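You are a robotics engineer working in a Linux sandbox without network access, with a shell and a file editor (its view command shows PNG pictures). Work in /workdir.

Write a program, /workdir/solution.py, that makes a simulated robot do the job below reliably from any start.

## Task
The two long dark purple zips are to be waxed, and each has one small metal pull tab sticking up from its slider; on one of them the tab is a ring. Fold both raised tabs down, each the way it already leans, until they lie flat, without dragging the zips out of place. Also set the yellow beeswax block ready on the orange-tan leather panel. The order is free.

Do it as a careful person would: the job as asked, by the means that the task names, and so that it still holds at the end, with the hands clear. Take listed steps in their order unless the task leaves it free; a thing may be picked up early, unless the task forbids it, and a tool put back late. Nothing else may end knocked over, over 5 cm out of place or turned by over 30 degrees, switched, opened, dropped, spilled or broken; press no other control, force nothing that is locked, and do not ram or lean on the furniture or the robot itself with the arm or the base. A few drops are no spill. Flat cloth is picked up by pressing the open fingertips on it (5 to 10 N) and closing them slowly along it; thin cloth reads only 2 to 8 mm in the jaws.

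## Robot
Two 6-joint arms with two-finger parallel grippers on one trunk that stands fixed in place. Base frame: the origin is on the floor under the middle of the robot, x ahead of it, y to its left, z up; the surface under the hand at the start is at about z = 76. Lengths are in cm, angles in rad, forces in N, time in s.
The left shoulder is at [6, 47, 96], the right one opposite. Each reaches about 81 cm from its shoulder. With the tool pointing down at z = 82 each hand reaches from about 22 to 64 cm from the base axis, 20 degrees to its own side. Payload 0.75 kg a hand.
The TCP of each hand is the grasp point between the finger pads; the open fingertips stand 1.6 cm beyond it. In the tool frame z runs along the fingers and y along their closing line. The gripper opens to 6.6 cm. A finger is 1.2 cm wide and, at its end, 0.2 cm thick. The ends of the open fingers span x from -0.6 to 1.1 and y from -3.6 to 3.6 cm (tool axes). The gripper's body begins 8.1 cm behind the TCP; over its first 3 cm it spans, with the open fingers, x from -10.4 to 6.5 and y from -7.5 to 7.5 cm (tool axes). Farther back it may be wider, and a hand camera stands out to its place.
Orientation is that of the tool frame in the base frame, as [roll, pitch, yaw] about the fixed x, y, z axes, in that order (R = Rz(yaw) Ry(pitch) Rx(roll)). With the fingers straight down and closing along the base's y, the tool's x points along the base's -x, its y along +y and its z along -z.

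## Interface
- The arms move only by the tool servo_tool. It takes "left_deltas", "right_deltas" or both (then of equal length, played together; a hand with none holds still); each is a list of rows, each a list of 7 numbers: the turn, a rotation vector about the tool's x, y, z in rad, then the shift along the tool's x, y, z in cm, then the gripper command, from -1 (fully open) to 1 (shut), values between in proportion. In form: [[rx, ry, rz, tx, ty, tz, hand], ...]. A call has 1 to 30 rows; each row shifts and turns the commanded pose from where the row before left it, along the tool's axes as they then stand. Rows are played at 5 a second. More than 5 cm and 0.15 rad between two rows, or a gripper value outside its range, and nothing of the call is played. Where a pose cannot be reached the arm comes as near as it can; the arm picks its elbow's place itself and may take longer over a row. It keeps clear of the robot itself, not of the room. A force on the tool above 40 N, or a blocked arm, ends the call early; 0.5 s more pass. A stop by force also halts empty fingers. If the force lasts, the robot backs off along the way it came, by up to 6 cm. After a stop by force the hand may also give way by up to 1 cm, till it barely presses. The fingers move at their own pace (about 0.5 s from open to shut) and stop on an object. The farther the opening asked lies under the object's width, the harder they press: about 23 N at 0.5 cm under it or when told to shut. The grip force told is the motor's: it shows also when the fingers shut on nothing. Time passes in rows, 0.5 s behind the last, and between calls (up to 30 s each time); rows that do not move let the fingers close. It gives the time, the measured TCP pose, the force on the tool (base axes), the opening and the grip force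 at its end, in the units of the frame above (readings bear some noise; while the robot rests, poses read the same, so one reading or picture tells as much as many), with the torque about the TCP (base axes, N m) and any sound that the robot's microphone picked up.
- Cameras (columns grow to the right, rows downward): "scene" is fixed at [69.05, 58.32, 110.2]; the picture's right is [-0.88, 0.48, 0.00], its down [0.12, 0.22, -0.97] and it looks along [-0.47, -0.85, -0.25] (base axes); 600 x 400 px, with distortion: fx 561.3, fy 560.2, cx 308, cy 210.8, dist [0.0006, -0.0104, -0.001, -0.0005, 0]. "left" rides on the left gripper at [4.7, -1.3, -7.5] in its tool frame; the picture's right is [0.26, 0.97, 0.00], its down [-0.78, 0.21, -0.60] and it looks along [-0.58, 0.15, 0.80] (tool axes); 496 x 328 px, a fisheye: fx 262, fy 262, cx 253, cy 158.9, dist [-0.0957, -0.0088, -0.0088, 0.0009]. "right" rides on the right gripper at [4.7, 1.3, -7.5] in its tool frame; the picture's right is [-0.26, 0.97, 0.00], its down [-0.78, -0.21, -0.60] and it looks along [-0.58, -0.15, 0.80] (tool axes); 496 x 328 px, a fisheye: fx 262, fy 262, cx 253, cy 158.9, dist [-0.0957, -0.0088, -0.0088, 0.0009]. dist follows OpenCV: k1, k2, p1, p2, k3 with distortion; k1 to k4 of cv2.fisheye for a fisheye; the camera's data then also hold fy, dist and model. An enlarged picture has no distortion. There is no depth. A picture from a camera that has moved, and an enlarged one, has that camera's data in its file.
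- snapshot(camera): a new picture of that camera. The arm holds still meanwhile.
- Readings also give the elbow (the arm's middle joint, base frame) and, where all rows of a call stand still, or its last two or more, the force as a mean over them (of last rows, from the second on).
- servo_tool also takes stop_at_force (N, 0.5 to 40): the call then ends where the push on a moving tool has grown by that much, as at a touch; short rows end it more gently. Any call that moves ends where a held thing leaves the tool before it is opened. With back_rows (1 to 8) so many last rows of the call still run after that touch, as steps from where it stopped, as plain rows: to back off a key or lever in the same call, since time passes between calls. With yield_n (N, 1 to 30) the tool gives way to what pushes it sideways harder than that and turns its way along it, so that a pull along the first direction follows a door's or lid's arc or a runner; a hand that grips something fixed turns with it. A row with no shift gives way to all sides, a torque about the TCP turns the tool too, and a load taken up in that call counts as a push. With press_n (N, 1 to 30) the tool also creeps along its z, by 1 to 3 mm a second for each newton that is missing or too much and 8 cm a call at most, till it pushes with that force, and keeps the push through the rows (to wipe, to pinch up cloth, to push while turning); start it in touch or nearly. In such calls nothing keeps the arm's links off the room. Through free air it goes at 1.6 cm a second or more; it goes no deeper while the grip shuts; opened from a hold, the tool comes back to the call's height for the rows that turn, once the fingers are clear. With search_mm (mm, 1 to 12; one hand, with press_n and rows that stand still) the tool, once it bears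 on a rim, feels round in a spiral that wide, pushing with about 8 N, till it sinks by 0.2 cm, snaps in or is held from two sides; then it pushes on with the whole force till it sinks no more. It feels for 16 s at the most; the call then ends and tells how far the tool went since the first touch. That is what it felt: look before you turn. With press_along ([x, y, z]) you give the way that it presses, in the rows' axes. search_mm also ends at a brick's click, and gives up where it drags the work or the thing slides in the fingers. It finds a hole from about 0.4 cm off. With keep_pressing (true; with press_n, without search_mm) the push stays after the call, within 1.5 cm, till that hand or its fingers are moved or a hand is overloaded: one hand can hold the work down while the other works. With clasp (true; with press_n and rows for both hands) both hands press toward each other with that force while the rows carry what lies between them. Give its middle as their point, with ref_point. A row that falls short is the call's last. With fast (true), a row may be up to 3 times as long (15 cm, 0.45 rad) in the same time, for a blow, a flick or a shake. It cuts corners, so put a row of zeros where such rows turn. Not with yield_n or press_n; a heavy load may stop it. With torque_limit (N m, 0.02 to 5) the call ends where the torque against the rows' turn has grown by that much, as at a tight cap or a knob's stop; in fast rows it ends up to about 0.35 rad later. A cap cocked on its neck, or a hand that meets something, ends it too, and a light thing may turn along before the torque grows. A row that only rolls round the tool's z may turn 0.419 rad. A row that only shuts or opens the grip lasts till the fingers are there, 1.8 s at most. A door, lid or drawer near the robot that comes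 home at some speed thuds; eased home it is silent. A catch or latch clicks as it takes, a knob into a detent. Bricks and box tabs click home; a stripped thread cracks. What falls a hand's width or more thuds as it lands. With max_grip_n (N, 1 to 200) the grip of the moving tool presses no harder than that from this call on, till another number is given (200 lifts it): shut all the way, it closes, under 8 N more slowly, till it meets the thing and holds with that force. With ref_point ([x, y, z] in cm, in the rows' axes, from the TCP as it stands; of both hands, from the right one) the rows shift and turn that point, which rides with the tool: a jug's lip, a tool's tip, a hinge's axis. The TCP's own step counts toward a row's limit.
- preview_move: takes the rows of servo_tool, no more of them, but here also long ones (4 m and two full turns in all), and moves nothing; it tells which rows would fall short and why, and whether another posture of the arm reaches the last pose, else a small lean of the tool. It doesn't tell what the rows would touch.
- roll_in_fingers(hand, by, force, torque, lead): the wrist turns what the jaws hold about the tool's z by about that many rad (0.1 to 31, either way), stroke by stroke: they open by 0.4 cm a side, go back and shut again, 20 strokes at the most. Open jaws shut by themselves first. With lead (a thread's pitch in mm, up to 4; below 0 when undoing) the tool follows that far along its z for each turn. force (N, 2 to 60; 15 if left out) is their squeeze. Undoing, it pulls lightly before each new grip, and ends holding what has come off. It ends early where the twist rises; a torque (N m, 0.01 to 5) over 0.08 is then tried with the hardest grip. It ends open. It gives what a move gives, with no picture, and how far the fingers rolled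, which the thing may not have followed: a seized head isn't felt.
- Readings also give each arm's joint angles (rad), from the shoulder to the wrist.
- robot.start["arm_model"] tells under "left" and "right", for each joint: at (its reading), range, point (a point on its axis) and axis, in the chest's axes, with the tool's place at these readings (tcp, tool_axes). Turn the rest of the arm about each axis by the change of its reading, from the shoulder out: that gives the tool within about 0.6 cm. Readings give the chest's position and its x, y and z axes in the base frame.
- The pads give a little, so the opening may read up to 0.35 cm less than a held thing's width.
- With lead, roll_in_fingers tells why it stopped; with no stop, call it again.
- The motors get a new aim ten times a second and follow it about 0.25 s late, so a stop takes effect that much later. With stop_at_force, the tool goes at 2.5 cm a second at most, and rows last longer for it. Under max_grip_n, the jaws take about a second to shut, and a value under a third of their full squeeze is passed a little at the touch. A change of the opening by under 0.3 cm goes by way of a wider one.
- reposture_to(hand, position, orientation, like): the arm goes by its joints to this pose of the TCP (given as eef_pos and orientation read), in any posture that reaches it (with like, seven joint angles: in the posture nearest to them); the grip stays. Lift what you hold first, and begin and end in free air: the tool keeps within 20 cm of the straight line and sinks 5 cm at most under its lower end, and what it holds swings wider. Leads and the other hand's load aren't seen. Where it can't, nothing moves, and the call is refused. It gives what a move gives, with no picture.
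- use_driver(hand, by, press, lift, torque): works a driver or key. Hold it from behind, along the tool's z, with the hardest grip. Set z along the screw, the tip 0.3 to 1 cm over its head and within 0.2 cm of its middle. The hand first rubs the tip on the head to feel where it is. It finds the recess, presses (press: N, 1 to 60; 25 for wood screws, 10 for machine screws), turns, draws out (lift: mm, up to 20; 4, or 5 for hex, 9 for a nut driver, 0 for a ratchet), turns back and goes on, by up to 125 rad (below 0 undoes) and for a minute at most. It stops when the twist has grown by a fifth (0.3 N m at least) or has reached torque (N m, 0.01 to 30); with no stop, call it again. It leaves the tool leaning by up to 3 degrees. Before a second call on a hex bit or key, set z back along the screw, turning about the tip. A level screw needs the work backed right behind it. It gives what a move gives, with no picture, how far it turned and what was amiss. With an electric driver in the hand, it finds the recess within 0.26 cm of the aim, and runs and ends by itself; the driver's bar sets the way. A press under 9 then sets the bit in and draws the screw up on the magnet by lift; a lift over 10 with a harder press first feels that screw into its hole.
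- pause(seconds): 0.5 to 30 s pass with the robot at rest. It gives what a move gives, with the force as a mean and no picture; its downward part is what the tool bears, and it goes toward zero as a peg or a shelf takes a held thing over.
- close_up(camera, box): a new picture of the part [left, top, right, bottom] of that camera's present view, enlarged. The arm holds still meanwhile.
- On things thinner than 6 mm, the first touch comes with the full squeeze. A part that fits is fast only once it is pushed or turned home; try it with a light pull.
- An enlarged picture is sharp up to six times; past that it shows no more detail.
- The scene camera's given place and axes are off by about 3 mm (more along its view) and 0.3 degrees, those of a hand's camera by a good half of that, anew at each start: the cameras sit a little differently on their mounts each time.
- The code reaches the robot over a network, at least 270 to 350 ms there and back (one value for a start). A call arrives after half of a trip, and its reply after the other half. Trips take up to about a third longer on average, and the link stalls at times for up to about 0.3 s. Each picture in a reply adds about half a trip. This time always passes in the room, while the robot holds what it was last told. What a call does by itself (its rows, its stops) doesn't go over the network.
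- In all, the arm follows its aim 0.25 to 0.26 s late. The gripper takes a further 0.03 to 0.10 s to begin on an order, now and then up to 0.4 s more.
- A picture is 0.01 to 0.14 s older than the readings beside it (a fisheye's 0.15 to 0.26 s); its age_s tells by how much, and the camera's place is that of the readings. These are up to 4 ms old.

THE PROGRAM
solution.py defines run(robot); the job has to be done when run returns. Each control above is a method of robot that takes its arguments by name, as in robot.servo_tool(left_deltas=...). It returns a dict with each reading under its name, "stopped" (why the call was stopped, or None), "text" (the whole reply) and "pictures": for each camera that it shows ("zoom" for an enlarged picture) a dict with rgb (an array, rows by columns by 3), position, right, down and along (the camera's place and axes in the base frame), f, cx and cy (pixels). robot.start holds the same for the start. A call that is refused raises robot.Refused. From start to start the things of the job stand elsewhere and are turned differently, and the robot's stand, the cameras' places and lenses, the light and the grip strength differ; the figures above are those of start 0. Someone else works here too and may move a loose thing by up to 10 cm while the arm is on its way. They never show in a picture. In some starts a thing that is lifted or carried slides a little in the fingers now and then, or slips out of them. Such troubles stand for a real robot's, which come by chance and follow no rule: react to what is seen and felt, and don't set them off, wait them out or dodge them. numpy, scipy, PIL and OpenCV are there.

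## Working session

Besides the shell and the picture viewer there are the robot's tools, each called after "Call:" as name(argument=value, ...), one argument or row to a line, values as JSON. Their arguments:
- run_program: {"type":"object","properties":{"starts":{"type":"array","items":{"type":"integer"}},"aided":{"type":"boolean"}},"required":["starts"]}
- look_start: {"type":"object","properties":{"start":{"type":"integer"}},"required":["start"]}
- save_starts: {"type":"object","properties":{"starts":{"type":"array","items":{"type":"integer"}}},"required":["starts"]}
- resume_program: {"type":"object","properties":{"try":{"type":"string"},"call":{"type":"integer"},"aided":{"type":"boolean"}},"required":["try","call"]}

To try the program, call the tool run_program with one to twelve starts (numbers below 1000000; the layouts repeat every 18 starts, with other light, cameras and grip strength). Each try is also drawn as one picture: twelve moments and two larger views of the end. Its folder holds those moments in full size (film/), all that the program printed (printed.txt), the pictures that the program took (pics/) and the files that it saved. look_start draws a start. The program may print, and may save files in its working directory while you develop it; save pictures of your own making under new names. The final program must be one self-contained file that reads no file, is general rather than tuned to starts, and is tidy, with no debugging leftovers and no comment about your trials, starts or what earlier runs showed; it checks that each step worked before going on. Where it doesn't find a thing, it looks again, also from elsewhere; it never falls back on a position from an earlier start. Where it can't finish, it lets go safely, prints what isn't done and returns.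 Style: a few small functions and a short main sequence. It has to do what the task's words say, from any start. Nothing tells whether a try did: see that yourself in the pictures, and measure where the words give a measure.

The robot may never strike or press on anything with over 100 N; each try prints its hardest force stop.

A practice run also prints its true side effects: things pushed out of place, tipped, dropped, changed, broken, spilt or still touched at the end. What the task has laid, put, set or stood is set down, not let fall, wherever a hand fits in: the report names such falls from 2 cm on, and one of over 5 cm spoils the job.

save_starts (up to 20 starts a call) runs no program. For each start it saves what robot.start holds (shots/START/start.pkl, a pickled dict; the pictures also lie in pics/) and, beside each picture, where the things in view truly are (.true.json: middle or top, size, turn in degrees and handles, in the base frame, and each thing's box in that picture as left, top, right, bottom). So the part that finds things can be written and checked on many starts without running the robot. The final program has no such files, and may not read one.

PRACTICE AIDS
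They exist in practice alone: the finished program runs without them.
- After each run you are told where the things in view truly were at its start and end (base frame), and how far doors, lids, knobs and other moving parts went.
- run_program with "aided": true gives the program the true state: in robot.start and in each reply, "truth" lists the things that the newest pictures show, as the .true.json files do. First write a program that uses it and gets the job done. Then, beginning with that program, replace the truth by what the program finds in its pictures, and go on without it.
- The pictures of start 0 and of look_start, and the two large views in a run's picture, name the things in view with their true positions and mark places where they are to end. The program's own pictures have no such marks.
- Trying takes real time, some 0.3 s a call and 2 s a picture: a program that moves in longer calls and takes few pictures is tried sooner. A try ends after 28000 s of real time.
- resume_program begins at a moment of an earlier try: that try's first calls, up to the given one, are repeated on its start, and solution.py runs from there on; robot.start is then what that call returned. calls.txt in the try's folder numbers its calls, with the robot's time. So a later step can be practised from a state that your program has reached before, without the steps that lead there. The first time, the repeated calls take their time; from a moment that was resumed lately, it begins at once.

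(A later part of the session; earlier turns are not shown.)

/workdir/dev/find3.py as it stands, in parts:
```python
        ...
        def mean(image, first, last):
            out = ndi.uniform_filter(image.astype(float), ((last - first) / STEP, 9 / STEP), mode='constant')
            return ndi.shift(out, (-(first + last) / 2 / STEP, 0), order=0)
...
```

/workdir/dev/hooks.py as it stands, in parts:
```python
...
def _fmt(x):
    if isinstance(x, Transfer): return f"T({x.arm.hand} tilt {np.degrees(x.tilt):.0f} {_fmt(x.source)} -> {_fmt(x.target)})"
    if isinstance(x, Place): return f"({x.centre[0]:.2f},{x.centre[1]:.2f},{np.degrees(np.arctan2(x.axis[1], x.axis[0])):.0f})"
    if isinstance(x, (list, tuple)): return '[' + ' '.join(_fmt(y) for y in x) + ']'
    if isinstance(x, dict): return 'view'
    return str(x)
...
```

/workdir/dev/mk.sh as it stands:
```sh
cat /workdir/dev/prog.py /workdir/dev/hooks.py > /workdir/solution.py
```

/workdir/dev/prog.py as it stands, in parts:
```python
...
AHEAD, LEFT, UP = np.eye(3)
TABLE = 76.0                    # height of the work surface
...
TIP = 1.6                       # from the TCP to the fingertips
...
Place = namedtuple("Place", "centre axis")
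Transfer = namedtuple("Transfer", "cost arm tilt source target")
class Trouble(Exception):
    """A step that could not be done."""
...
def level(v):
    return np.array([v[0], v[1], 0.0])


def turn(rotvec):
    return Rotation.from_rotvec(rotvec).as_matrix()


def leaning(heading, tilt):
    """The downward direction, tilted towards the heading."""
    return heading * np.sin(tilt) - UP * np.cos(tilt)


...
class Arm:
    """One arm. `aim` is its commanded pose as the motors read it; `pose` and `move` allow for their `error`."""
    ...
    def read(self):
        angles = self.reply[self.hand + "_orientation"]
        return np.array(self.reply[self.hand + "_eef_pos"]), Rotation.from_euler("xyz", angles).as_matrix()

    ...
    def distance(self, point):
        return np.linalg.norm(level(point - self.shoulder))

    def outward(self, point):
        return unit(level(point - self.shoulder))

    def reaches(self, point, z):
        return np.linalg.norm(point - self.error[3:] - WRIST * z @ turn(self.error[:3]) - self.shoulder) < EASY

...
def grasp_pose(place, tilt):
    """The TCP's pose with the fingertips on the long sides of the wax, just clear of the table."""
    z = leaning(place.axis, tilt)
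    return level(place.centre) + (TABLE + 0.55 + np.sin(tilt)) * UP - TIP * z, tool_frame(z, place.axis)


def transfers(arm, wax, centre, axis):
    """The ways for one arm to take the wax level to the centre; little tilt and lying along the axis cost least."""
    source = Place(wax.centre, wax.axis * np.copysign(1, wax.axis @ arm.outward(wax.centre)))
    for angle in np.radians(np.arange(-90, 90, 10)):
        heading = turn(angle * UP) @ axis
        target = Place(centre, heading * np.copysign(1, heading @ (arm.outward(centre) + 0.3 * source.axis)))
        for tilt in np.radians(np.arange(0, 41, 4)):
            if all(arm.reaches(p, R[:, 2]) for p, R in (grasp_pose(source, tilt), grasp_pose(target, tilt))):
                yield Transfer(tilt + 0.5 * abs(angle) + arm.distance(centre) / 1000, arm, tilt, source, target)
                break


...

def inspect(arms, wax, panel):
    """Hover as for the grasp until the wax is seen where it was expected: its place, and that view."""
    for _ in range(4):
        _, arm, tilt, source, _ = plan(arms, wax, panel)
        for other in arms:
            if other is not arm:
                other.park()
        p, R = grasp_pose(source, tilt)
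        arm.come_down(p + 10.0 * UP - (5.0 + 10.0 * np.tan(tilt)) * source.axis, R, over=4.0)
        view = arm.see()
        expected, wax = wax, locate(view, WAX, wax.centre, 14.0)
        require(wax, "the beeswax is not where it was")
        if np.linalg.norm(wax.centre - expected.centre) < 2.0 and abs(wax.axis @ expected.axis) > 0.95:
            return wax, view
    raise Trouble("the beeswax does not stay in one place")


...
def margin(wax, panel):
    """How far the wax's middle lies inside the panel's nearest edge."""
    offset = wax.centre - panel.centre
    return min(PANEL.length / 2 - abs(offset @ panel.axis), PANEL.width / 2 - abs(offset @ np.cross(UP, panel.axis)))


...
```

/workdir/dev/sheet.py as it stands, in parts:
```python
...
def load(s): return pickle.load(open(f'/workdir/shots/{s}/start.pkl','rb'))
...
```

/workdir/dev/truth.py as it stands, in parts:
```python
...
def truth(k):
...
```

View /workdir/runs/015_start20/film.png

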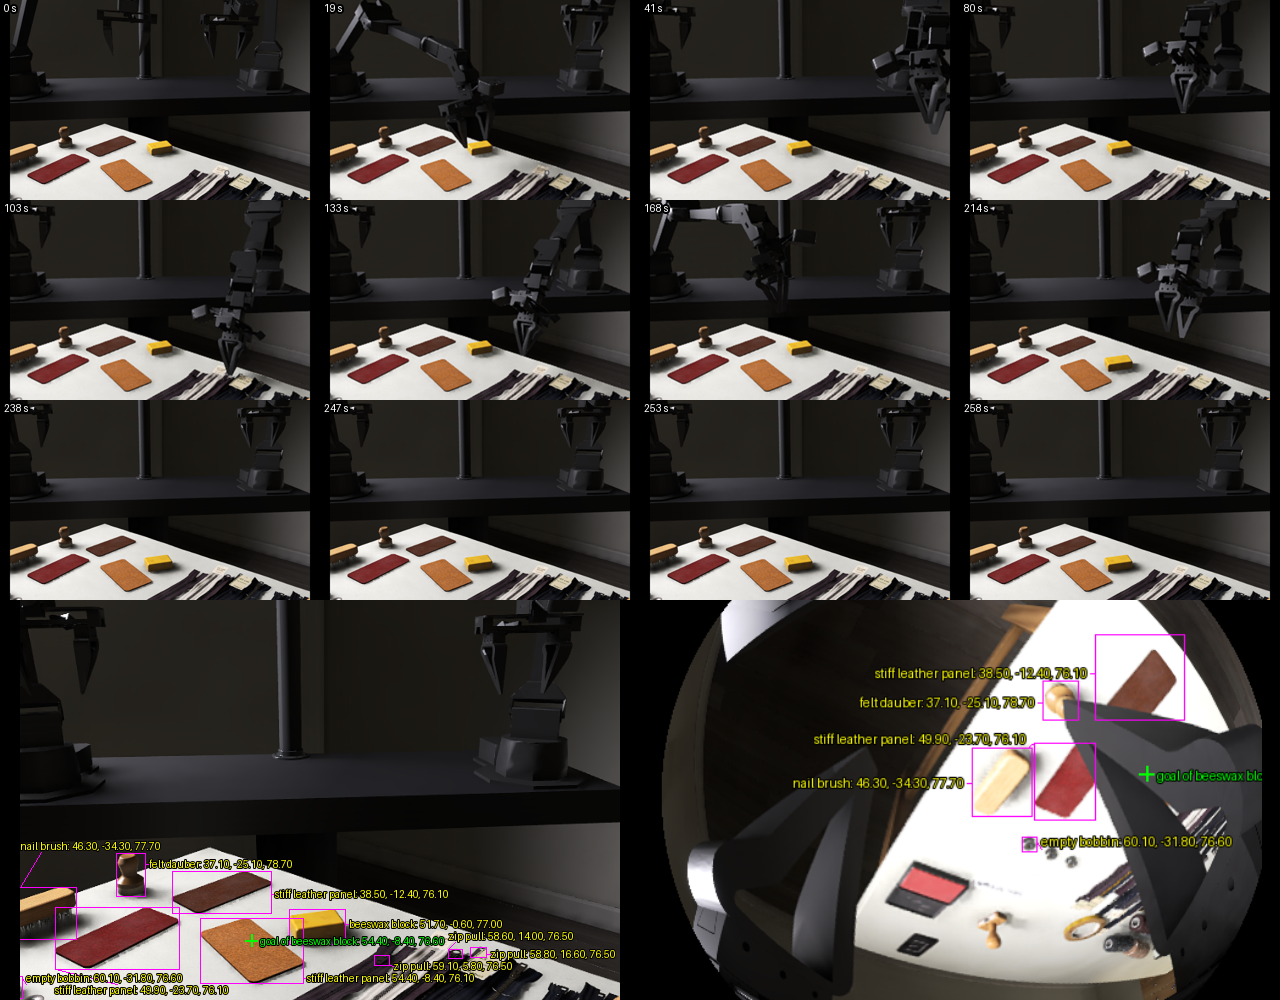

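```bash
cd /workdir; cat > dev/t_reach.py <<'EOF'
import sys,pickle,numpy as np
sys.path.insert(0,'dev')
import prog as P, truth as T
from prog import *
S=[np.array([6,-47,96.]),np.array([6,47,96.])]
def need(c,yaw,s,tmax,skew,roll):
    best=1e9
    for sg in (0,np.pi):
      for sk in {-skew,0,skew}:
        a=np.array([np.cos(yaw+sg+sk),np.sin(yaw+sg+sk),0])
        for r in {-roll,0,roll}:
            t=tmax
            z=turn(a*r)@leaning(a,t)
            p=level(c)+(TABLE+0.55+np.sin(t))*UP-TIP*z
            best=min(best,np.linalg.norm(p-20*z-s))
    return best
rng=np.random.default_rng(0)
opts=[(40,0,0),(48,0,0),(40,15,0),(40,0,10),(48,15,0),(48,0,10),(44,15,10),(44,20,0),(44,25,0)]
print(opts)
for k in (1,2,4,6,7,14,16):
    t=T.truth(k); res=[];res2=[]
    for i in range(300):
        r=rng.uniform(4,10);a=rng.uniform(0,6.28)
        c=t['wax']+r*np.array([np.cos(a),np.sin(a),0]); yaw=np.radians(t['wyaw']+rng.uniform(-25,25))
        res.append([min(need(c,yaw,s,*np.radians(o)) for s in S) for o in opts])
        res2.append([need(c,yaw,S[0],*np.radians(o)) for o in opts])
    res=np.array(res);res2=np.array(res2)
    print(k,'any arm',(res>56.5).mean(0).round(2),res.max(0).round(1))
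    print(k,'right  ',(res2>56.5).mean(0).round(2))
EOF
python dev/t_reach.py
```

```text
[(40, 0, 0), (48, 0, 0), (40, 15, 0), (40, 0, 10), (48, 15, 0), (48, 0, 10), (44, 15, 10), (44, 20, 0), (44, 25, 0)]
1 any arm [0.01 0.   0.   0.   0.   0.   0.   0.   0.  ] [57.3 55.6 55.9 55.8 53.9 54.3 54.2 54.6 54.5]
1 right   [0.89 0.9  0.68 0.73 0.65 0.76 0.46 0.55 0.47]
2 any arm [0. 0. 0. 0. 0. 0. 0. 0. 0.] [56.9 55.3 55.3 55.3 53.3 53.8 53.7 54.2 54. ]
2 right   [0.4  0.34 0.2  0.23 0.16 0.21 0.08 0.14 0.08]
4 any arm [0.01 0.   0.   0.   0.   0.   0.   0.   0.  ] [57.  56.  54.5 54.8 52.9 53.9 52.9 53.2 53.2]
4 right   [0.07 0.05 0.01 0.02 0.   0.01 0.   0.   0.  ]
6 any arm [0. 0. 0. 0. 0. 0. 0. 0. 0.] [56.3 55.4 55.7 55.4 53.7 54.2 54.2 54.7 54.4]
6 right   [0.41 0.42 0.22 0.26 0.2  0.29 0.08 0.14 0.09]
7 any arm [0. 0. 0. 0. 0. 0. 0. 0. 0.] [57.  55.8 54.5 54.8 52.9 53.8 52.8 53.1 53.3]
7 right   [0.01 0.   0.   0.   0.   0.   0.   0.   0.  ]
14 any arm [0.19 0.15 0.1  0.1  0.06 0.08 0.02 0.05 0.03] [63.6 63.3 61.3 61.7 60.  61.6 58.6 59.9 58.7]
14 right   [0.31 0.32 0.17 0.19 0.15 0.21 0.04 0.09 0.05]
16 any arm [0.01 0.   0.   0.   0.   0.   0.   0.   0.  ] [57.1 56.  56.  55.8 54.1 54.3 54.5 54.6 54.7]
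16 right   [0.22 0.19 0.09 0.11 0.05 0.11 0.01 0.02 0.01]
```

```bash
cd /workdir; cp dev/prog.py dev/prog_v2.py; grep -h "<< plan" runs/01[2-5]*/trace.txt | sed -E 's/.*T\((left|right) tilt ([0-9]+).*/\1 \2/' | sort | uniq -c | sort -k3 -n
python - <<'EOF'
s=open('/workdir/dev/prog.py').read()
a=s.index('def transfers(arm, wax, centre, axis):'); b=s.index('def inspect(arms, wax, panel):')
new='''def stance(arm, place, tilt, slack, facing):
    """The place, turned by as little as lets the arm reach it at that tilt (`slack` degrees at most), and the turn."""
    for angle in np.radians(sorted(range(-slack, slack + 1, 10), key=abs)):
        axis = turn(angle * UP) @ place.axis
        turned = Place(place.centre, axis * np.copysign(1, axis @ facing))
        p, R = grasp_pose(turned, tilt)
        if arm.reaches(p, R[:, 2]):
            return turned, abs(angle)
    return None, np.inf


def transfers(arm, wax, goal, slack):
    """The ways for one arm to take the wax level to the goal; little tilt, a square grip and lying straight cost least."""
    for tilt in np.radians(np.arange(0, 45, 4)):
        source, skew = stance(arm, wax, tilt, slack, arm.outward(wax.centre))
        if source:
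            target, askew = stance(arm, goal, tilt, 90, arm.outward(goal.centre) + 0.3 * source.axis)
            if target:
                yield Transfer(tilt + 2 * skew + 0.5 * askew + arm.distance(goal.centre) / 1000, arm, tilt, source, target)


def relays(arms, wax, panel, slack):
    """Transfers to a spot close by from which the other arm can go on to the panel."""
    spots = [wax.centre + share * (panel.centre - wax.centre) for share in (0.0, 0.25, 0.5)] + [wax.centre - 4.0 * AHEAD]
    for (one, other), spot in itertools.product((arms, arms[::-1]), spots):
        for first in transfers(one, wax, Place(spot, other.outward(spot)), slack):
            for second in transfers(other, first.target, panel, 0):
                yield first._replace(cost=first.cost + second.cost)


def plan(arms, wax, panel):
    """The best next transfer: with a square grip and to the panel's middle, where the arms' reach allows."""
    for slack, shift in ((0, 0.0), (20, 0.0), (20, 3.0)):
        inward = panel.axis * np.copysign(shift, -panel.axis @ min(arms, key=lambda a: a.distance(panel.centre)).outward(panel.centre))
        goal = Place(panel.centre + inward, panel.axis)
        ways = [t for arm in arms for t in transfers(arm, wax, goal, slack)] or list(relays(arms, wax, goal, slack))
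        if ways:
            return min(ways, key=lambda t: t.cost)
    raise Trouble("the beeswax or the panel is out of reach")


'''
open('/workdir/dev/prog.py','w').write(s[:a]+new+s[b:])
EOF
cat > dev/t_reach.py <<'EOF'
import sys,pickle,time,numpy as np
sys.path.insert(0,'dev')
import prog as P, prog_v2 as Q, truth as T
from prog import *
from multiprocessing import Pool
class Rb: pass
def hd(d): return np.array([np.cos(np.radians(d)),np.sin(np.radians(d)),0])
def f(x): return f"{x.arm.hand[0]} t{np.degrees(x.tilt):.0f} {np.degrees(np.arctan2(*x.source.axis[1::-1])):.0f}->({x.target.centre[0]:.1f},{x.target.centre[1]:.1f},{np.degrees(np.arctan2(*x.target.axis[1::-1])):.0f})"
def job(k):
    t=T.truth(k); rb=Rb(); rb.start=pickle.load(open(f'shots/{k}/start.pkl','rb'))
    arms=[P.Arm(rb,'right'),P.Arm(rb,'left')]
    wax=Place(level(t['wax'])+76*UP,hd(t['wyaw'])); pan=Place(level(t['panel'])+76*UP,hd(t['pyaw']))
    t0=time.time(); a=P.plan(arms,wax,pan); dt=time.time()-t0
    out=f"{k:2} new {f(a)} | old {f(Q.plan(arms,wax,pan))} {dt:.2f}s"
    rng=np.random.default_rng(k); n={}
    for what in ('wax','pan'):
        for i in range(40):
            d=rng.uniform(5,10)*hd(rng.uniform(0,360)); R=turn(UP*np.radians(rng.uniform(-20,20)))
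            w,p=wax,pan
            if what=='wax': w=Place(w.centre+d,R@w.axis)
            else: p=Place(p.centre+d,R@p.axis)
            for a in arms: a.error=np.r_[rng.normal(0,0.04,3),rng.normal(0,0.4,3)]
            try:
                s=P.plan(arms,w,p)
                key='relay' if margin(s.target,p)<2 else 'direct'
                if abs(s.source.axis@w.axis)<0.999: key+='+skew'
                if s.tilt>0.72: key+='44'
            except Trouble: key='FAIL'
            n[what[0]+':'+key]=n.get(what[0]+':'+key,0)+1
    return out+'\n     '+str(dict(sorted(n.items())))
with Pool(6) as p: print('\n'.join(p.map(job,range(18))))
EOF
OMP_NUM_THREADS=1 python dev/t_reach.py
```

```text
     61 right 0
      5 right 4
      3 right 8
      2 right 12
      2 left 16
      7 right 16
      2 left 20
      4 right 20
      8 right 24
      2 right 28
      7 right 32
 0 new r t0 -55->(54.8,-19.9,-69) | old r t0 -55->(54.8,-19.9,-69) 0.02s
     {'p:direct': 40, 'w:direct': 40}
 1 new l t12 -42->(42.6,3.3,-126) | old l t16 -42->(46.6,3.3,-96) 0.40s
     {'p:direct': 5, 'p:direct44': 6, 'p:relay': 29, 'w:FAIL': 2, 'w:direct': 3, 'w:relay': 35}
 2 new r t24 106->(54.4,-8.4,30) | old r t24 106->(54.4,-8.4,30) 0.09s
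     {'p:direct': 35, 'p:direct44': 5, 'w:direct': 21, 'w:direct44': 1, 'w:relay': 18}
 3 new r t0 125->(45.4,-21.6,-13) | old r t0 125->(45.4,-21.6,-13) 0.04s
     {'p:direct': 40, 'w:direct': 40}
 4 new r t28 81->(59.5,-13.2,74) | old r t28 81->(59.5,-13.2,74) 0.10s
     {'p:FAIL': 1, 'p:direct': 29, 'p:direct44': 10, 'w:direct': 38, 'w:direct44': 1, 'w:relay': 1}
 5 new r t0 -36->(52.8,-16.6,62) | old r t0 -36->(52.8,-16.6,62) 0.01s
     {'p:direct': 40, 'w:direct': 40}
 6 new r t12 135->(52.0,-9.3,29) | old r t12 135->(52.0,-9.3,29) 0.10s
     {'p:direct': 28, 'p:direct44': 4, 'p:relay': 8, 'w:direct': 21, 'w:direct44': 1, 'w:relay': 18}
 7 new r t16 62->(55.9,-11.0,11) | old r t16 62->(55.9,-11.0,11) 0.03s
     {'p:direct': 35, 'p:direct44': 5, 'w:direct': 40}
 8 new r t0 32->(48.6,-15.1,68) | old r t0 32->(48.6,-15.1,68) 0.02s
     {'p:direct': 40, 'w:direct': 40}
 9 new r t0 100->(47.8,-11.7,105) | old r t0 100->(47.8,-11.7,105) 0.07s
     {'p:direct': 40, 'w:direct': 40}
10 new r t0 2->(50.0,-18.0,23) | old r t0 2->(50.0,-18.0,23) 0.01s
     {'p:direct': 40, 'w:direct': 40}
11 new r t0 16->(54.7,-21.0,20) | old r t0 16->(54.7,-21.0,20) 0.02s
     {'p:direct': 40, 'w:direct': 40}
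12 new r t0 74->(41.9,-13.7,98) | old r t0 74->(41.9,-13.7,98) 0.04s
     {'p:direct': 40, 'w:direct': 40}
13 new r t0 16->(46.8,-20.4,-34) | old r t0 16->(46.8,-20.4,-34) 0.02s
     {'p:direct': 40, 'w:direct': 40}
14 new r t28 -36->(61.3,-15.8,-9) | old r t28 -36->(61.3,-15.8,-9) 0.07s
     {'p:direct': 32, 'p:direct44': 8, 'w:FAIL': 1, 'w:direct': 28, 'w:direct+skew': 2, 'w:relay': 8, 'w:relay44': 1}
15 new r t0 48->(53.4,-17.3,23) | old r t0 48->(53.4,-17.3,23) 0.01s
     {'p:direct': 40, 'w:direct': 40}
16 new r t20 100->(58.7,-19.5,-32) | old r t20 100->(58.7,-19.5,-32) 0.08s
     {'p:direct': 36, 'p:direct44': 4, 'w:direct': 33, 'w:relay': 7}
17 new r t0 28->(50.2,-15.4,25) | old r t0 28->(50.2,-15.4,25) 0.02s
     {'p:direct': 40, 'w:direct': 40}
```

```bash
cd /workdir; python - <<'EOF'
s=open('/workdir/dev/prog.py').read()
a=s.index('def relays(arms, wax, panel, slack):'); b=s.index('def inspect(arms, wax, panel):')
new='''def deliveries(arm, wax, panel, slack, nearer):
    """Transfers onto the panel, to a point of its centre line up to so much nearer than its middle."""
    shift = nearer * panel.axis * (panel.axis @ arm.outward(panel.centre))
    return transfers(arm, wax, Place(panel.centre - shift, panel.axis), slack)


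def relays(arms, wax, panel, slack, nearer):
    """Transfers to a spot on the way from which the other arm can go on to the panel."""
    for (one, other), share in itertools.product((arms, arms[::-1]), (0.0, 0.25, 0.5)):
        spot = wax.centre + share * (panel.centre - wax.centre) - 2 * nearer * other.outward(wax.centre)
        for first in transfers(one, wax, Place(spot, other.outward(spot)), slack):
            for second in deliveries(other, first.target, panel, slack, nearer):
                yield first._replace(cost=first.cost + second.cost)


def plan(arms, wax, panel):
    """The best next transfer; with a skew grip, or off the panel's middle, only if the arms' reach demands it."""
    for leeway in ((0, 0.0), (10, 0.0), (10, 3.0), (20, 3.0)):
        ways = [t for arm in arms for t in deliveries(arm, wax, panel, *leeway)] or list(relays(arms, wax, panel, *leeway))
        if ways:
            return min(ways, key=lambda t: t.cost)
    raise Trouble("the beeswax or the panel is out of reach")


'''
open('/workdir/dev/prog.py','w').write(s[:a]+new+s[b:])
s=open('/workdir/dev/t_reach.py').read()
s=s.replace("range(40)","range(100)").replace("job,range(18)","job,(1,2,4,6,7,14,16,0)").replace("except Trouble: key='FAIL'","except Trouble: key='FAIL'; out+=f'\\n   F {what} {w.centre[:2].round(1)} {p.centre[:2].round(1)}'")
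open('/workdir/dev/t_reach.py','w').write(s)
EOF
OMP_NUM_THREADS=1 python dev/t_reach.py
```

```text
 1 new l t24 -42->(46.6,3.3,-109) | old l t16 -42->(46.6,3.3,-96) 0.85s
     {'p:direct': 11, 'p:direct44': 20, 'p:relay': 69, 'w:direct': 12, 'w:relay': 75, 'w:relay44': 13}
 2 new r t24 106->(54.4,-8.4,30) | old r t24 106->(54.4,-8.4,30) 0.35s
     {'p:direct': 94, 'p:direct44': 6, 'w:direct': 54, 'w:direct+skew44': 1, 'w:direct44': 3, 'w:relay': 37, 'w:relay44': 5}
 4 new r t28 81->(59.5,-13.2,74) | old r t28 81->(59.5,-13.2,74) 0.21s
   F pan [43.8 -1.9] [65.5 -6.5]
   F pan [43.8 -1.9] [66.9 -8.3]
   F pan [43.8 -1.9] [65.8 -6.8]
   F pan [43.8 -1.9] [ 68.1 -11.9]
   F pan [43.8 -1.9] [67.1 -8.2]
   F pan [43.8 -1.9] [ 69.  -11.3]
   F pan [43.8 -1.9] [65. -8.]
     {'p:FAIL': 7, 'p:direct': 77, 'p:direct44': 16, 'w:direct': 92, 'w:direct44': 3, 'w:relay': 5}
 6 new r t12 135->(52.0,-9.3,29) | old r t12 135->(52.0,-9.3,29) 0.37s
     {'p:direct': 73, 'p:direct44': 5, 'p:relay': 22, 'w:direct': 54, 'w:direct44': 2, 'w:relay': 37, 'w:relay44': 7}
 7 new r t16 62->(55.9,-11.0,11) | old r t16 62->(55.9,-11.0,11) 0.10s
     {'p:direct': 95, 'p:direct44': 5, 'w:direct': 99, 'w:direct+skew': 1}
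14 new r t28 -36->(61.3,-15.8,-9) | old r t28 -36->(61.3,-15.8,-9) 0.14s
   F wax [54.5 -5.9] [ 61.3 -15.8]
   F wax [ 54.1 -11.2] [ 61.3 -15.8]
   F pan [ 48.5 -11.4] [ 69.2 -10.9]
   F pan [ 48.5 -11.4] [ 69.  -12.2]
   F pan [ 48.5 -11.4] [68.4 -9.2]
   F pan [ 48.5 -11.4] [ 70.4 -11.8]
   F pan [ 48.5 -11.4] [ 68.7 -11.1]
   F pan [ 48.5 -11.4] [ 70.9 -13.6]
   F pan [ 48.5 -11.4] [ 69.3 -11.2]
     {'p:FAIL': 7, 'p:direct': 75, 'p:direct44': 18, 'w:FAIL': 2, 'w:direct': 69, 'w:direct+skew': 10, 'w:relay': 14, 'w:relay44': 5}
16 new r t20 100->(58.7,-19.5,-32) | old r t20 100->(58.7,-19.5,-32) 0.07s
     {'p:direct': 96, 'p:direct44': 4, 'w:direct': 78, 'w:direct44': 3, 'w:relay': 16, 'w:relay44': 3}
 0 new r t0 -55->(54.8,-19.9,-69) | old r t0 -55->(54.8,-19.9,-69) 0.04s
     {'p:direct': 100, 'w:direct': 100}
```

```bash
cd /workdir; cat > dev/hooks2.py <<'EOF'

fold_tabs = lambda *a: None
_tf = transfers
def transfers(arm, wax, goal, slack):
    out = []
    for sk in (20, -20):
        w = Place(wax.centre, turn(np.radians(sk) * UP) @ wax.axis)
        out += [t._replace(cost=t.cost + 3 * (0.77 - t.tilt) + (sk < 0) * 0.01) for t in _tf(arm, w, goal, 0)]
    return out
_insp = inspect
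def inspect(*a):
    r = _insp(*a); print('wax', _fmt(r[0])); return r
_tr2 = transfer
def transfer(arms, step):
    print(_fmt(step)); _tr2(arms, step)
_carry = carry
def carry(arm, p, R):
    print('opening', arm.reply[arm.hand + '_opening']); _carry(arm, p, R); print('opening', arm.reply[arm.hand + '_opening'])
EOF
cat dev/prog.py dev/hooks.py dev/hooks2.py > solution.py
```

```text
(no output)
```

Call:
run_program(
  starts=[2,4,7,14,16,6],
  aided=true,
)

```text
start 2: the program ran to its end; ended at 318 s after 167 calls; force stops 0; side effects: wax block tipped; picture: runs/016_start2/film.png
truly, at the start (base frame, cm): zip pull middle [58.5, 6.4, 77.2], turned to 60.0 degrees (shut 0.0, open 165.0); zip pull middle [58.9, 13.7, 77.3], turned to 60.0 degrees (shut 0.0, open 165.0); beeswax block middle [43.4, 0.6, 77.0], turned 106.0 degrees; stiff leather panel middle [54.4, -8.4, 76.1], turned -60.0 degrees; stiff leather panel middle [38.5, -12.4, 76.1], turned -139.0 degrees; felt dauber middle [37.1, -25.1, 78.7], turned -135.0 degrees; stiff leather panel middle [49.9, -23.7, 76.1], turned -130.0 degrees; nail brush middle [46.3, -34.3, 77.7], turned -45.0 degrees; zip tape middle [57.8, 7.1, 76.2], turned to 0.0 degrees (shut 0.0, open 100.0); zip slider middle [58.1, 6.9, 76.2], slid to 0.0 (shut 0.0, open 31.2); zip tape middle [61.9, 2.6, 76.1], turned to 0.0 degrees (shut 0.0, open 100.0); zip tape middle [58.4, 11.0, 76.4], turned to 0.0 degrees (shut 0.0, open 100.0); zip tape middle [65.6, -2.1, 76.2], turned to -0.0 degrees (shut 0.0, open 100.0); zip tape middle [63.2, 6.0, 76.3], turned to -0.0 degrees (shut 0.0, open 100.0); zip pull middle [58.8, 16.6, 76.5], turned to -0.0 degrees (shut 0.0, open 165.0); empty bobbin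 middle [60.1, -31.8, 76.6], turned -55.0 degrees
truly, at the end (base frame, cm): zip pull middle [58.5, 6.4, 77.2], turned to 60.0 degrees (shut 0.0, open 165.0); zip pull middle [58.9, 13.7, 77.3], turned to 60.0 degrees (shut 0.0, open 165.0); beeswax block middle [54.2, -6.0, 78.3], turned 60.0 degrees; stiff leather panel middle [54.7, -8.8, 76.1], turned -57.0 degrees; felt dauber middle [37.1, -25.1, 78.7], turned -135.0 degrees; nail brush middle [46.3, -34.3, 77.7], turned -45.0 degrees; stiff leather panel middle [49.9, -23.7, 76.1], turned -130.0 degrees; stiff leather panel middle [38.5, -12.4, 76.1], turned -139.0 degrees; empty bobbin middle [60.1, -31.8, 76.6], turned -55.0 degrees; empty bobbin middle [63.6, -28.3, 76.6], turned -95.0 degrees
truly, parts that move: zip pull turns from 0 (shut) to 165 (open) degrees: 60 at the start, 60 to 60 on the way, 60 at the end; zip pull turns from 0 (shut) to 165 (open) degrees: 60 at the start, 60 to 60 on the way, 60 at the end; zip tape turns from 0 (shut) to 100 (open) degrees: 0 at the start, 0 to 0 on the way, 0 at the end; zip slider slides from 0 (shut) to 312 (open) mm: 0 at the start, 0 to 0 on the way, 0 at the end; zip tape turns from 0 (shut) to 100 (open) degrees: 0 at the start, 0 to 0 on the way, 0 at the end; zip tape turns from 0 (shut) to 100 (open) degrees: 0 at the start, 0 to 0 on the way, 0 at the end; zip tape turns from 0 (shut) to 100 (open) degrees: -0 at the start, -0 to -0 on the way, -0 at the end; zip tape turns from 0 (shut) to 100 (open) degrees: -0 at the start, -0 to -0 on the way, -0 at the end
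Done: folding the two tabs flat.
wax (45.27,1.96,102)
T(right tilt 44 (45.27,1.96,82) -> (56.11,-8.68,27))
Looking again: something is in the fingers' way.
wax (45.14,2.11,102)
T(right tilt 44 (45.14,2.11,82) -> (56.04,-8.74,27))
opening 4.05
Looking again: the right arm was stopped: stopped in row 1 (right hand): the held thing left the tool; the commanded pose is now the measured one.
wax (53.64,-4.66,36)
T(right tilt 44 (53.64,-4.66,56) -> (56.21,-9.35,24))
Looking again: the fingers missed the beeswax.
Looking again: the beeswax is not where it was.
Looking again: the beeswax is not where it was.
Looking again: the beeswax is not where it was.
Looking again: the beeswax is not where it was.
Looking again: the beeswax is not where it was.
NOT done: setting the beeswax on the panel (it was not seen to lie there).

start 4: the program ran to its end; ended at 338 s after 184 calls; force stops 3, the hardest at 48 N; side effects: none; picture: runs/016_start4/film.png
truly, at the start (base frame, cm): zip pull middle [58.5, 6.4, 77.2], turned to 60.0 degrees (shut 0.0, open 165.0); zip pull middle [58.9, 13.7, 77.3], turned to 60.0 degrees (shut 0.0, open 165.0); beeswax block middle [43.8, -1.9, 77.0], turned -99.0 degrees; stiff leather panel middle [59.5, -13.2, 76.1], turned -166.0 degrees; stiff leather panel middle [38.5, -12.4, 76.1], turned -139.0 degrees; felt dauber middle [37.1, -25.1, 78.7], turned -135.0 degrees; zip pull middle [58.8, 16.6, 76.5], turned to -0.0 degrees (shut 0.0, open 165.0); zip slider middle [59.3, 13.2, 76.2], slid to -0.0 (shut 0.0, open 36.4); zip pull middle [62.8, 19.7, 76.7], turned to -0.0 degrees (shut 0.0, open 165.0); zip tape middle [58.4, 11.0, 76.4], turned to 0.0 degrees (shut 0.0, open 100.0); stiff leather panel middle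 [49.9, -23.7, 76.1], turned -130.0 degrees; zip tape middle [61.1, 14.0, 76.1], turned to -0.0 degrees (shut 0.0, open 100.0); zip tape middle [60.5, 12.4, 76.3], turned to -0.0 degrees (shut 0.0, open 100.0); zip slider middle [63.6, 18.7, 76.4], slid to 0.0 (shut 0.0, open 31.7); zip tape middle [63.9, 18.5, 76.4], turned to 0.9 degrees (shut 0.0, open 100.0); zip tape middle [63.1, 14.5, 76.3], turned to 0.4 degrees (shut 0.0, open 100.0)
truly, at the end (base frame, cm): zip pull middle [58.5, 6.4, 77.2], turned to 60.0 degrees (shut 0.0, open 165.0); zip pull middle [58.9, 13.7, 77.3], turned to 60.0 degrees (shut 0.0, open 165.0); beeswax block middle [43.5, -4.2, 77.0], turned -93.0 degrees; stiff leather panel middle [59.5, -13.2, 76.1], turned -166.0 degrees; felt dauber middle [37.1, -25.1, 78.7], turned -135.0 degrees; nail brush middle [46.3, -34.3, 77.7], turned -45.0 degrees; stiff leather panel middle [49.9, -23.7, 76.1], turned -130.0 degrees; stiff leather panel middle [38.5, -12.4, 76.1], turned -139.0 degrees; empty bobbin middle [60.1, -31.8, 76.6], turned -55.0 degrees; zip pull middle [58.8, 16.6, 76.5], turned to -0.0 degrees (shut 0.0, open 165.0); empty bobbin middle [63.6, -28.3, 76.6], turned -95.0 degrees
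truly, parts that move: zip pull turns from 0 (shut) to 165 (open) degrees: 60 at the start, 60 to 60 on the way, 60 at the end; zip pull turns from 0 (shut) to 165 (open) degrees: 60 at the start, 60 to 60 on the way, 60 at the end; zip pull turns from 0 (shut) to 165 (open) degrees: -0 at the start, -0 to -0 on the way, -0 at the end; zip slider slides from 0 (shut) to 364 (open) mm: -0 at the start, -0 to -0 on the way, -0 at the end; zip pull turns from 0 (shut) to 165 (open) degrees: -0 at the start, -0 to -0 on the way, -0 at the end; zip tape turns from 0 (shut) to 100 (open) degrees: 0 at the start, 0 to 0 on the way, 0 at the end; zip tape turns from 0 (shut) to 100 (open) degrees: -0 at the start, -0 to -0 on the way, -0 at the end; zip tape turns from 0 (shut) to 100 (open) degrees: -0 at the start, -0 to -0 on the way, -0 at the end
Done: folding the two tabs flat.
Looking again: the beeswax does not stay in one place.
wax (44.21,2.16,81)
T(right tilt 44 (44.21,2.16,101) -> (59.40,-13.40,85))
Looking again: the right arm was stopped: stopped in row 1 (right hand): the force on the tool passed its limit at 40 N (the readings are from after the stop); the commanded pose is now the measured one.
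wax (45.59,0.37,69)
T(right tilt 44 (45.59,0.37,89) -> (60.87,-12.18,79))
Looking again: the right arm was stopped: stopped in row 1 (right hand): the force on the tool passed its limit at 48 N (the readings are from after the stop); the commanded pose is now the measured one.
Looking again: the beeswax does not stay in one place.
Looking again: the beeswax is not where it was.
Looking again: the beeswax is not where it was.
Looking again: the beeswax is not where it was.
wax (44.60,-0.81,75)
T(right tilt 44 (44.60,-0.81,95) -> (61.17,-11.87,79))
Looking again: the right arm was stopped: stopped in row 1 (right hand): the force on the tool passed its limit at 40 N (the readings are from after the stop); the commanded pose is now the measured one.
NOT done: setting the beeswax on the panel (it was not seen to lie there).

start 7: the program ran to its end; ended at 151 s after 60 calls; force stops 0; side effects: none; picture: runs/016_start7/film.png
truly, at the start (base frame, cm): zip pull middle [58.5, 6.4, 77.2], turned to 60.0 degrees (shut 0.0, open 165.0); zip pull middle [58.9, 13.7, 77.3], turned to 60.0 degrees (shut 0.0, open 165.0); beeswax block middle [45.8, -4.3, 77.0], turned 62.0 degrees; stiff leather panel middle [55.9, -11.0, 76.1], turned -79.0 degrees; felt dauber middle [37.1, -25.1, 78.7], turned -135.0 degrees; stiff leather panel middle [38.5, -12.4, 76.1], turned -139.0 degrees; zip tape middle [58.4, 11.0, 76.4], turned to 0.0 degrees (shut 0.0, open 100.0); zip tape middle [57.8, 7.1, 76.2], turned to 0.0 degrees (shut 0.0, open 100.0); zip slider middle [58.1, 6.9, 76.2], slid to 0.0 (shut 0.0, open 31.2); zip tape middle [60.5, 12.4, 76.3], turned to -0.0 degrees (shut 0.0, open 100.0); zip tape middle [61.1, 14.0, 76.1], turned to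 -0.0 degrees (shut 0.0, open 100.0); zip pull middle [62.8, 19.7, 76.7], turned to -0.0 degrees (shut 0.0, open 165.0); zip tape middle [63.1, 14.5, 76.3], turned to 0.4 degrees (shut 0.0, open 100.0); zip tape middle [63.9, 18.5, 76.4], turned to 0.9 degrees (shut 0.0, open 100.0); stiff leather panel middle [49.9, -23.7, 76.1], turned -130.0 degrees; zip tape middle [63.2, 6.0, 76.3], turned to -0.0 degrees (shut 0.0, open 100.0)
truly, at the end (base frame, cm): zip pull middle [58.5, 6.4, 77.2], turned to 60.0 degrees (shut 0.0, open 165.0); zip pull middle [58.9, 13.7, 77.3], turned to 60.0 degrees (shut 0.0, open 165.0); beeswax block middle [45.8, -4.3, 77.0], turned 62.0 degrees; stiff leather panel middle [55.9, -11.0, 76.1], turned -79.0 degrees; felt dauber middle [37.1, -25.1, 78.7], turned -135.0 degrees; nail brush middle [46.3, -34.3, 77.7], turned -45.0 degrees; stiff leather panel middle [38.5, -12.4, 76.1], turned -139.0 degrees; stiff leather panel middle [49.9, -23.7, 76.1], turned -130.0 degrees; empty bobbin middle [60.1, -31.8, 76.6], turned -55.0 degrees
truly, parts that move: zip pull turns from 0 (shut) to 165 (open) degrees: 60 at the start, 60 to 60 on the way, 60 at the end; zip pull turns from 0 (shut) to 165 (open) degrees: 60 at the start, 60 to 60 on the way, 60 at the end; zip tape turns from 0 (shut) to 100 (open) degrees: 0 at the start, 0 to 0 on the way, 0 at the end; zip tape turns from 0 (shut) to 100 (open) degrees: 0 at the start, 0 to 0 on the way, 0 at the end; zip slider slides from 0 (shut) to 312 (open) mm: 0 at the start, 0 to 0 on the way, 0 at the end; zip tape turns from 0 (shut) to 100 (open) degrees: -0 at the start, -0 to -0 on the way, -0 at the end; zip tape turns from 0 (shut) to 100 (open) degrees: -0 at the start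, -0 to -0 on the way, -0 at the end; zip pull turns from 0 (shut) to 165 (open) degrees: -0 at the start, -0 to -0 on the way, -0 at the end
Done: folding the two tabs flat.
Looking again: the beeswax is not where it was.
Looking again: the beeswax is not where it was.
Looking again: the beeswax is not where it was.
Looking again: the beeswax is not where it was.
Looking again: the beeswax is not where it was.
Looking again: the beeswax is not where it was.
Looking again: the beeswax is not where it was.
Looking again: the beeswax is not where it was.
NOT done: setting the beeswax on the panel (it was not seen to lie there).

start 14: the program ran to its end; ended at 101 s after 71 calls; force stops 0; side effects: none; picture: runs/016_start14/film.png
truly, at the start (base frame, cm): zip pull middle [58.5, 6.4, 77.2], turned to 60.0 degrees (shut 0.0, open 165.0); zip pull middle [58.9, 13.7, 77.3], turned to 60.0 degrees (shut 0.0, open 165.0); beeswax block middle [48.5, -11.4, 77.0], turned -36.0 degrees; stiff leather panel middle [61.3, -15.8, 76.1], turned -129.0 degrees; stiff leather panel middle [38.5, -12.4, 76.1], turned -139.0 degrees; felt dauber middle [37.1, -25.1, 78.7], turned -135.0 degrees; stiff leather panel middle [49.9, -23.7, 76.1], turned -130.0 degrees; nail brush middle [46.3, -34.3, 77.7], turned -45.0 degrees; zip tape middle [58.4, 11.0, 76.4], turned to 0.0 degrees (shut 0.0, open 100.0); zip tape middle [57.8, 7.1, 76.2], turned to 0.0 degrees (shut 0.0, open 100.0); zip slider middle [58.1, 6.9, 76.2], slid to 0.0 (shut 0.0, open 31.2); zip pull middle [58.8, 16.6, 76.5], turned to -0.0 degrees (shut 0.0, open 165.0); zip slider middle [59.3, 13.2, 76.2], slid to -0.0 (shut 0.0, open 36.4); zip tape middle [60.5, 12.4, 76.3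], turned to -0.0 degrees (shut 0.0, open 100.0); zip tape middle [61.1, 14.0, 76.1], turned to -0.0 degrees (shut 0.0, open 100.0); zip tape middle [63.1, 14.5, 76.3], turned to 0.4 degrees (shut 0.0, open 100.0)
truly, at the end (base frame, cm): zip pull middle [58.5, 6.4, 77.2], turned to 60.0 degrees (shut 0.0, open 165.0); zip pull middle [58.9, 13.7, 77.3], turned to 60.0 degrees (shut 0.0, open 165.0); beeswax block middle [61.4, -16.4, 77.3], turned -22.0 degrees; stiff leather panel middle [61.3, -15.8, 76.1], turned -129.0 degrees; felt dauber middle [37.1, -25.1, 78.7], turned -135.0 degrees; nail brush middle [46.3, -34.3, 77.7], turned -45.0 degrees; stiff leather panel middle [38.5, -12.4, 76.1], turned -139.0 degrees; stiff leather panel middle [49.9, -23.7, 76.1], turned -130.0 degrees; empty bobbin middle [60.1, -31.8, 76.6], turned -55.0 degrees; zip pull middle [58.8, 16.6, 76.5], turned to -0.0 degrees (shut 0.0, open 165.0)
truly, parts that move: zip pull turns from 0 (shut) to 165 (open) degrees: 60 at the start, 60 to 60 on the way, 60 at the end; zip pull turns from 0 (shut) to 165 (open) degrees: 60 at the start, 60 to 60 on the way, 60 at the end; zip tape turns from 0 (shut) to 100 (open) degrees: 0 at the start, 0 to 0 on the way, 0 at the end; zip tape turns from 0 (shut) to 100 (open) degrees: 0 at the start, 0 to 0 on the way, 0 at the end; zip slider slides from 0 (shut) to 312 (open) mm: 0 at the start, 0 to 0 on the way, 0 at the end; zip pull turns from 0 (shut) to 165 (open) degrees: -0 at the start, -0 to -0 on the way, -0 at the end; zip slider slides from 0 (shut) to 364 (open) mm: -0 at the start, -0 to -0 on the way, -0 at the end; zip tape turns from 0 (shut) to 100 (open) degrees: -0 at the start, -0 to -0 on the way, -0 at the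 end
Done: folding the two tabs flat.
wax (48.50,-12.10,144)
T(right tilt 44 (48.50,-12.10,-16) -> (60.86,-16.29,-19))
opening 3.94
opening 3.94
wax (61.72,-17.07,159)
Done: setting the beeswax on the panel.

start 16: the program ran to its end; ended at 192 s after 72 calls; force stops 0; side effects: none; picture: runs/016_start16/film.png
truly, at the start (base frame, cm): zip pull middle [58.5, 6.4, 77.2], turned to 60.0 degrees (shut 0.0, open 165.0); zip pull middle [58.9, 13.7, 77.3], turned to 60.0 degrees (shut 0.0, open 165.0); beeswax block middle [43.2, -2.2, 77.0], turned -80.0 degrees; stiff leather panel middle [58.7, -19.5, 76.1], turned 48.0 degrees; stiff leather panel middle [38.5, -12.4, 76.1], turned -139.0 degrees; felt dauber middle [37.1, -25.1, 78.7], turned -135.0 degrees; stiff leather panel middle [49.9, -23.7, 76.1], turned -130.0 degrees; nail brush middle [46.3, -34.3, 77.7], turned -45.0 degrees; zip tape middle [58.4, 11.0, 76.4], turned to 0.0 degrees (shut 0.0, open 100.0); zip pull middle [58.8, 16.6, 76.5], turned to -0.0 degrees (shut 0.0, open 165.0); zip tape middle [57.8, 7.1, 76.2], turned to 0.0 degrees (shut 0.0, open 100.0); zip slider middle [58.1, 6.9, 76.2], slid to 0.0 (shut 0.0, open 31.2); zip slider middle [59.3, 13.2, 76.2], slid to -0.0 (shut 0.0, open 36.4); zip tape middle [60.5, 12.4, 76.3], turned to -0.0 degrees (shut 0.0, open 100.0); zip tape middle [61.1, 14.0, 76.1], turned to -0.0 degrees (shut 0.0, open 100.0); zip pull middle [62.8, 19.7, 76.7], turned to -0.0 degrees (shut 0.0, open 165.0)
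truly, at the end (base frame, cm): zip pull middle [58.5, 6.4, 77.2], turned to 60.0 degrees (shut 0.0, open 165.0); zip pull middle [58.9, 13.7, 77.3], turned to 60.0 degrees (shut 0.0, open 165.0); beeswax block middle [43.2, -2.2, 77.0], turned -80.0 degrees; stiff leather panel middle [58.7, -19.5, 76.1], turned 48.0 degrees; felt dauber middle [37.1, -25.1, 78.7], turned -135.0 degrees; nail brush middle [46.3, -34.3, 77.7], turned -45.0 degrees; stiff leather panel middle [49.9, -23.7, 76.1], turned -130.0 degrees; stiff leather panel middle [38.5, -12.4, 76.1], turned -139.0 degrees; empty bobbin middle [60.1, -31.8, 76.6], turned -55.0 degrees; empty bobbin middle [63.6, -28.3, 76.6], turned -95.0 degrees
truly, parts that move: zip pull turns from 0 (shut) to 165 (open) degrees: 60 at the start, 60 to 60 on the way, 60 at the end; zip pull turns from 0 (shut) to 165 (open) degrees: 60 at the start, 60 to 60 on the way, 60 at the end; zip tape turns from 0 (shut) to 100 (open) degrees: 0 at the start, 0 to 0 on the way, 0 at the end; zip pull turns from 0 (shut) to 165 (open) degrees: -0 at the start, -0 to -0 on the way, -0 at the end; zip tape turns from 0 (shut) to 100 (open) degrees: 0 at the start, 0 to 0 on the way, 0 at the end; zip slider slides from 0 (shut) to 312 (open) mm: 0 at the start, 0 to 0 on the way, 0 at the end; zip slider slides from 0 (shut) to 364 (open) mm: -0 at the start, -0 to -0 on the way, -0 at the end; zip tape turns from 0 (shut) to 100 (open) degrees: -0 at the start, -0 to -0 on the way, -0 at the end
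Done: folding the two tabs flat.
Looking again: the beeswax is not where it was.
Looking again: the beeswax is not where it was.
Looking again: the beeswax is not where it was.
Looking again: the beeswax is not where it was.
Looking again: the beeswax is not where it was.
Looking again: the beeswax is not where it was.
Looking again: the beeswax is not where it was.
Looking again: the beeswax is not where it was.
NOT done: setting the beeswax on the panel (it was not seen to lie there).

start 6: the program ran to its end; ended at 152 s after 63 calls; force stops 0; side effects: none; picture: runs/016_start6/film.png
truly, at the start (base frame, cm): zip pull middle [58.5, 6.4, 77.2], turned to 60.0 degrees (shut 0.0, open 165.0); zip pull middle [58.9, 13.7, 77.3], turned to 60.0 degrees (shut 0.0, open 165.0); beeswax block middle [41.4, -2.9, 77.0], turned 135.0 degrees; stiff leather panel middle [52.0, -9.3, 76.1], turned 119.0 degrees; stiff leather panel middle [38.5, -12.4, 76.1], turned -139.0 degrees; felt dauber middle [37.1, -25.1, 78.7], turned -135.0 degrees; stiff leather panel middle [49.9, -23.7, 76.1], turned -130.0 degrees; nail brush middle [46.3, -34.3, 77.7], turned -45.0 degrees; zip pull middle [58.8, 16.6, 76.5], turned to -0.0 degrees (shut 0.0, open 165.0); zip tape middle [58.4, 10.9, 76.4], turned to 0.0 degrees (shut 0.0, open 100.0); zip slider middle [59.4, 13.2, 76.2], slid to -0.0 (shut 0.0, open 36.4); zip tape middle [57.8, 7.0, 76.2], turned to 0.0 degrees (shut 0.0, open 100.0); zip slider middle [58.1, 6.9, 76.2], slid to 0.0 (shut 0.0, open 31.2); zip tape middle [60.5, 12.4, 76.3], turned to -0.0 degrees (shut 0.0, open 100.0); zip tape middle [61.1, 14.0, 76.1], turned to -0.0 degrees (shut 0.0, open 100.0); zip pull middle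 [62.8, 19.7, 76.7], turned to -0.0 degrees (shut 0.0, open 165.0)
truly, at the end (base frame, cm): zip pull middle [58.5, 6.4, 77.2], turned to 60.0 degrees (shut 0.0, open 165.0); zip pull middle [58.9, 13.7, 77.3], turned to 60.0 degrees (shut 0.0, open 165.0); beeswax block middle [41.4, -2.9, 77.0], turned 135.0 degrees; stiff leather panel middle [52.0, -9.3, 76.1], turned 119.0 degrees; felt dauber middle [37.1, -25.1, 78.7], turned -135.0 degrees; nail brush middle [46.3, -34.3, 77.7], turned -45.0 degrees; stiff leather panel middle [38.5, -12.4, 76.1], turned -139.0 degrees; stiff leather panel middle [49.9, -23.7, 76.1], turned -130.0 degrees; empty bobbin middle [60.1, -31.8, 76.6], turned -55.0 degrees; zip pull middle [58.8, 16.6, 76.5], turned to -0.0 degrees (shut 0.0, open 165.0)
truly, parts that move: zip pull turns from 0 (shut) to 165 (open) degrees: 60 at the start, 60 to 60 on the way, 60 at the end; zip pull turns from 0 (shut) to 165 (open) degrees: 60 at the start, 60 to 60 on the way, 60 at the end; zip pull turns from 0 (shut) to 165 (open) degrees: -0 at the start, -0 to -0 on the way, -0 at the end; zip tape turns from 0 (shut) to 100 (open) degrees: 0 at the start, 0 to 0 on the way, 0 at the end; zip slider slides from 0 (shut) to 364 (open) mm: -0 at the start, -0 to -0 on the way, -0 at the end; zip tape turns from 0 (shut) to 100 (open) degrees: 0 at the start, 0 to 0 on the way, 0 at the end; zip slider slides from 0 (shut) to 312 (open) mm: 0 at the start, 0 to 0 on the way, 0 at the end; zip tape turns from 0 (shut) to 100 (open) degrees: -0 at the start, -0 to -0 on the way, -0 at the end
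Done: folding the two tabs flat.
Looking again: the beeswax is not where it was.
Looking again: the beeswax is not where it was.
Looking again: the beeswax is not where it was.
Looking again: the beeswax is not where it was.
Looking again: the beeswax is not where it was.
Looking again: the beeswax is not where it was.
Looking again: the beeswax is not where it was.
Looking again: the beeswax is not where it was.
NOT done: setting the beeswax on the panel (it was not seen to lie there).
```

```bash
cd /workdir; cat dev/show.py; ls runs/016_start7/pics | head; python - <<'EOF'
import glob,sys
from PIL import Image
fs=[]
for k in (7,16,6,4,14,2):
    f=sorted(glob.glob(f'runs/016_start{k}/pics/*right.png')); f=[x for x in f if '000_' not in x]
    fs.append(f[0]); print(f[:3])
W=Image.new('RGB',(496*3,328*2))
for i,f in enumerate(fs): W.paste(Image.open(f),(496*(i%3),328*(i//3)))
W.save('dev/v.png')
EOF
```

```text
import cv2,numpy as np
def grid(ims,n,path='/workdir/dev/v.png',size=None):
    ims=[np.clip(i,0,255).astype(np.uint8) for i in ims]
    ims=[cv2.cvtColor(i,cv2.COLOR_GRAY2RGB) if i.ndim==2 else i for i in ims]
    if size: ims=[cv2.resize(i,(size,int(size*i.shape[0]/i.shape[1])),interpolation=cv2.INTER_AREA) for i in ims]
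    H=max(i.shape[0] for i in ims); W=max(i.shape[1] for i in ims)
    ims=[cv2.copyMakeBorder(np.ascontiguousarray(i),0,H-i.shape[0]+2,0,W-i.shape[1]+2,0) for i in ims]
    while len(ims)%n: ims.append(np.zeros_like(ims[0]))
    cv2.imwrite(path,np.vstack([np.hstack(ims[i:i+n]) for i in range(0,len(ims),n)])[...,::-1])
000_left.json
000_left.png
000_right.json
000_right.png
000_scene.json
000_scene.png
006_scene.json
006_scene.png
007_scene.json
007_scene.png
['runs/016_start7/pics/011_right.png', 'runs/016_start7/pics/020_right.png', 'runs/016_start7/pics/029_right.png']
['runs/016_start16/pics/011_right.png', 'runs/016_start16/pics/015_right.png', 'runs/016_start16/pics/019_right.png']
['runs/016_start6/pics/011_right.png', 'runs/016_start6/pics/015_right.png', 'runs/016_start6/pics/024_right.png']
['runs/016_start4/pics/011_right.png', 'runs/016_start4/pics/015_right.png', 'runs/016_start4/pics/019_right.png']
['runs/016_start14/pics/011_right.png', 'runs/016_start14/pics/085_right.png']
['runs/016_start2/pics/011_right.png', 'runs/016_start2/pics/015_right.png', 'runs/016_start2/pics/048_right.png']
```

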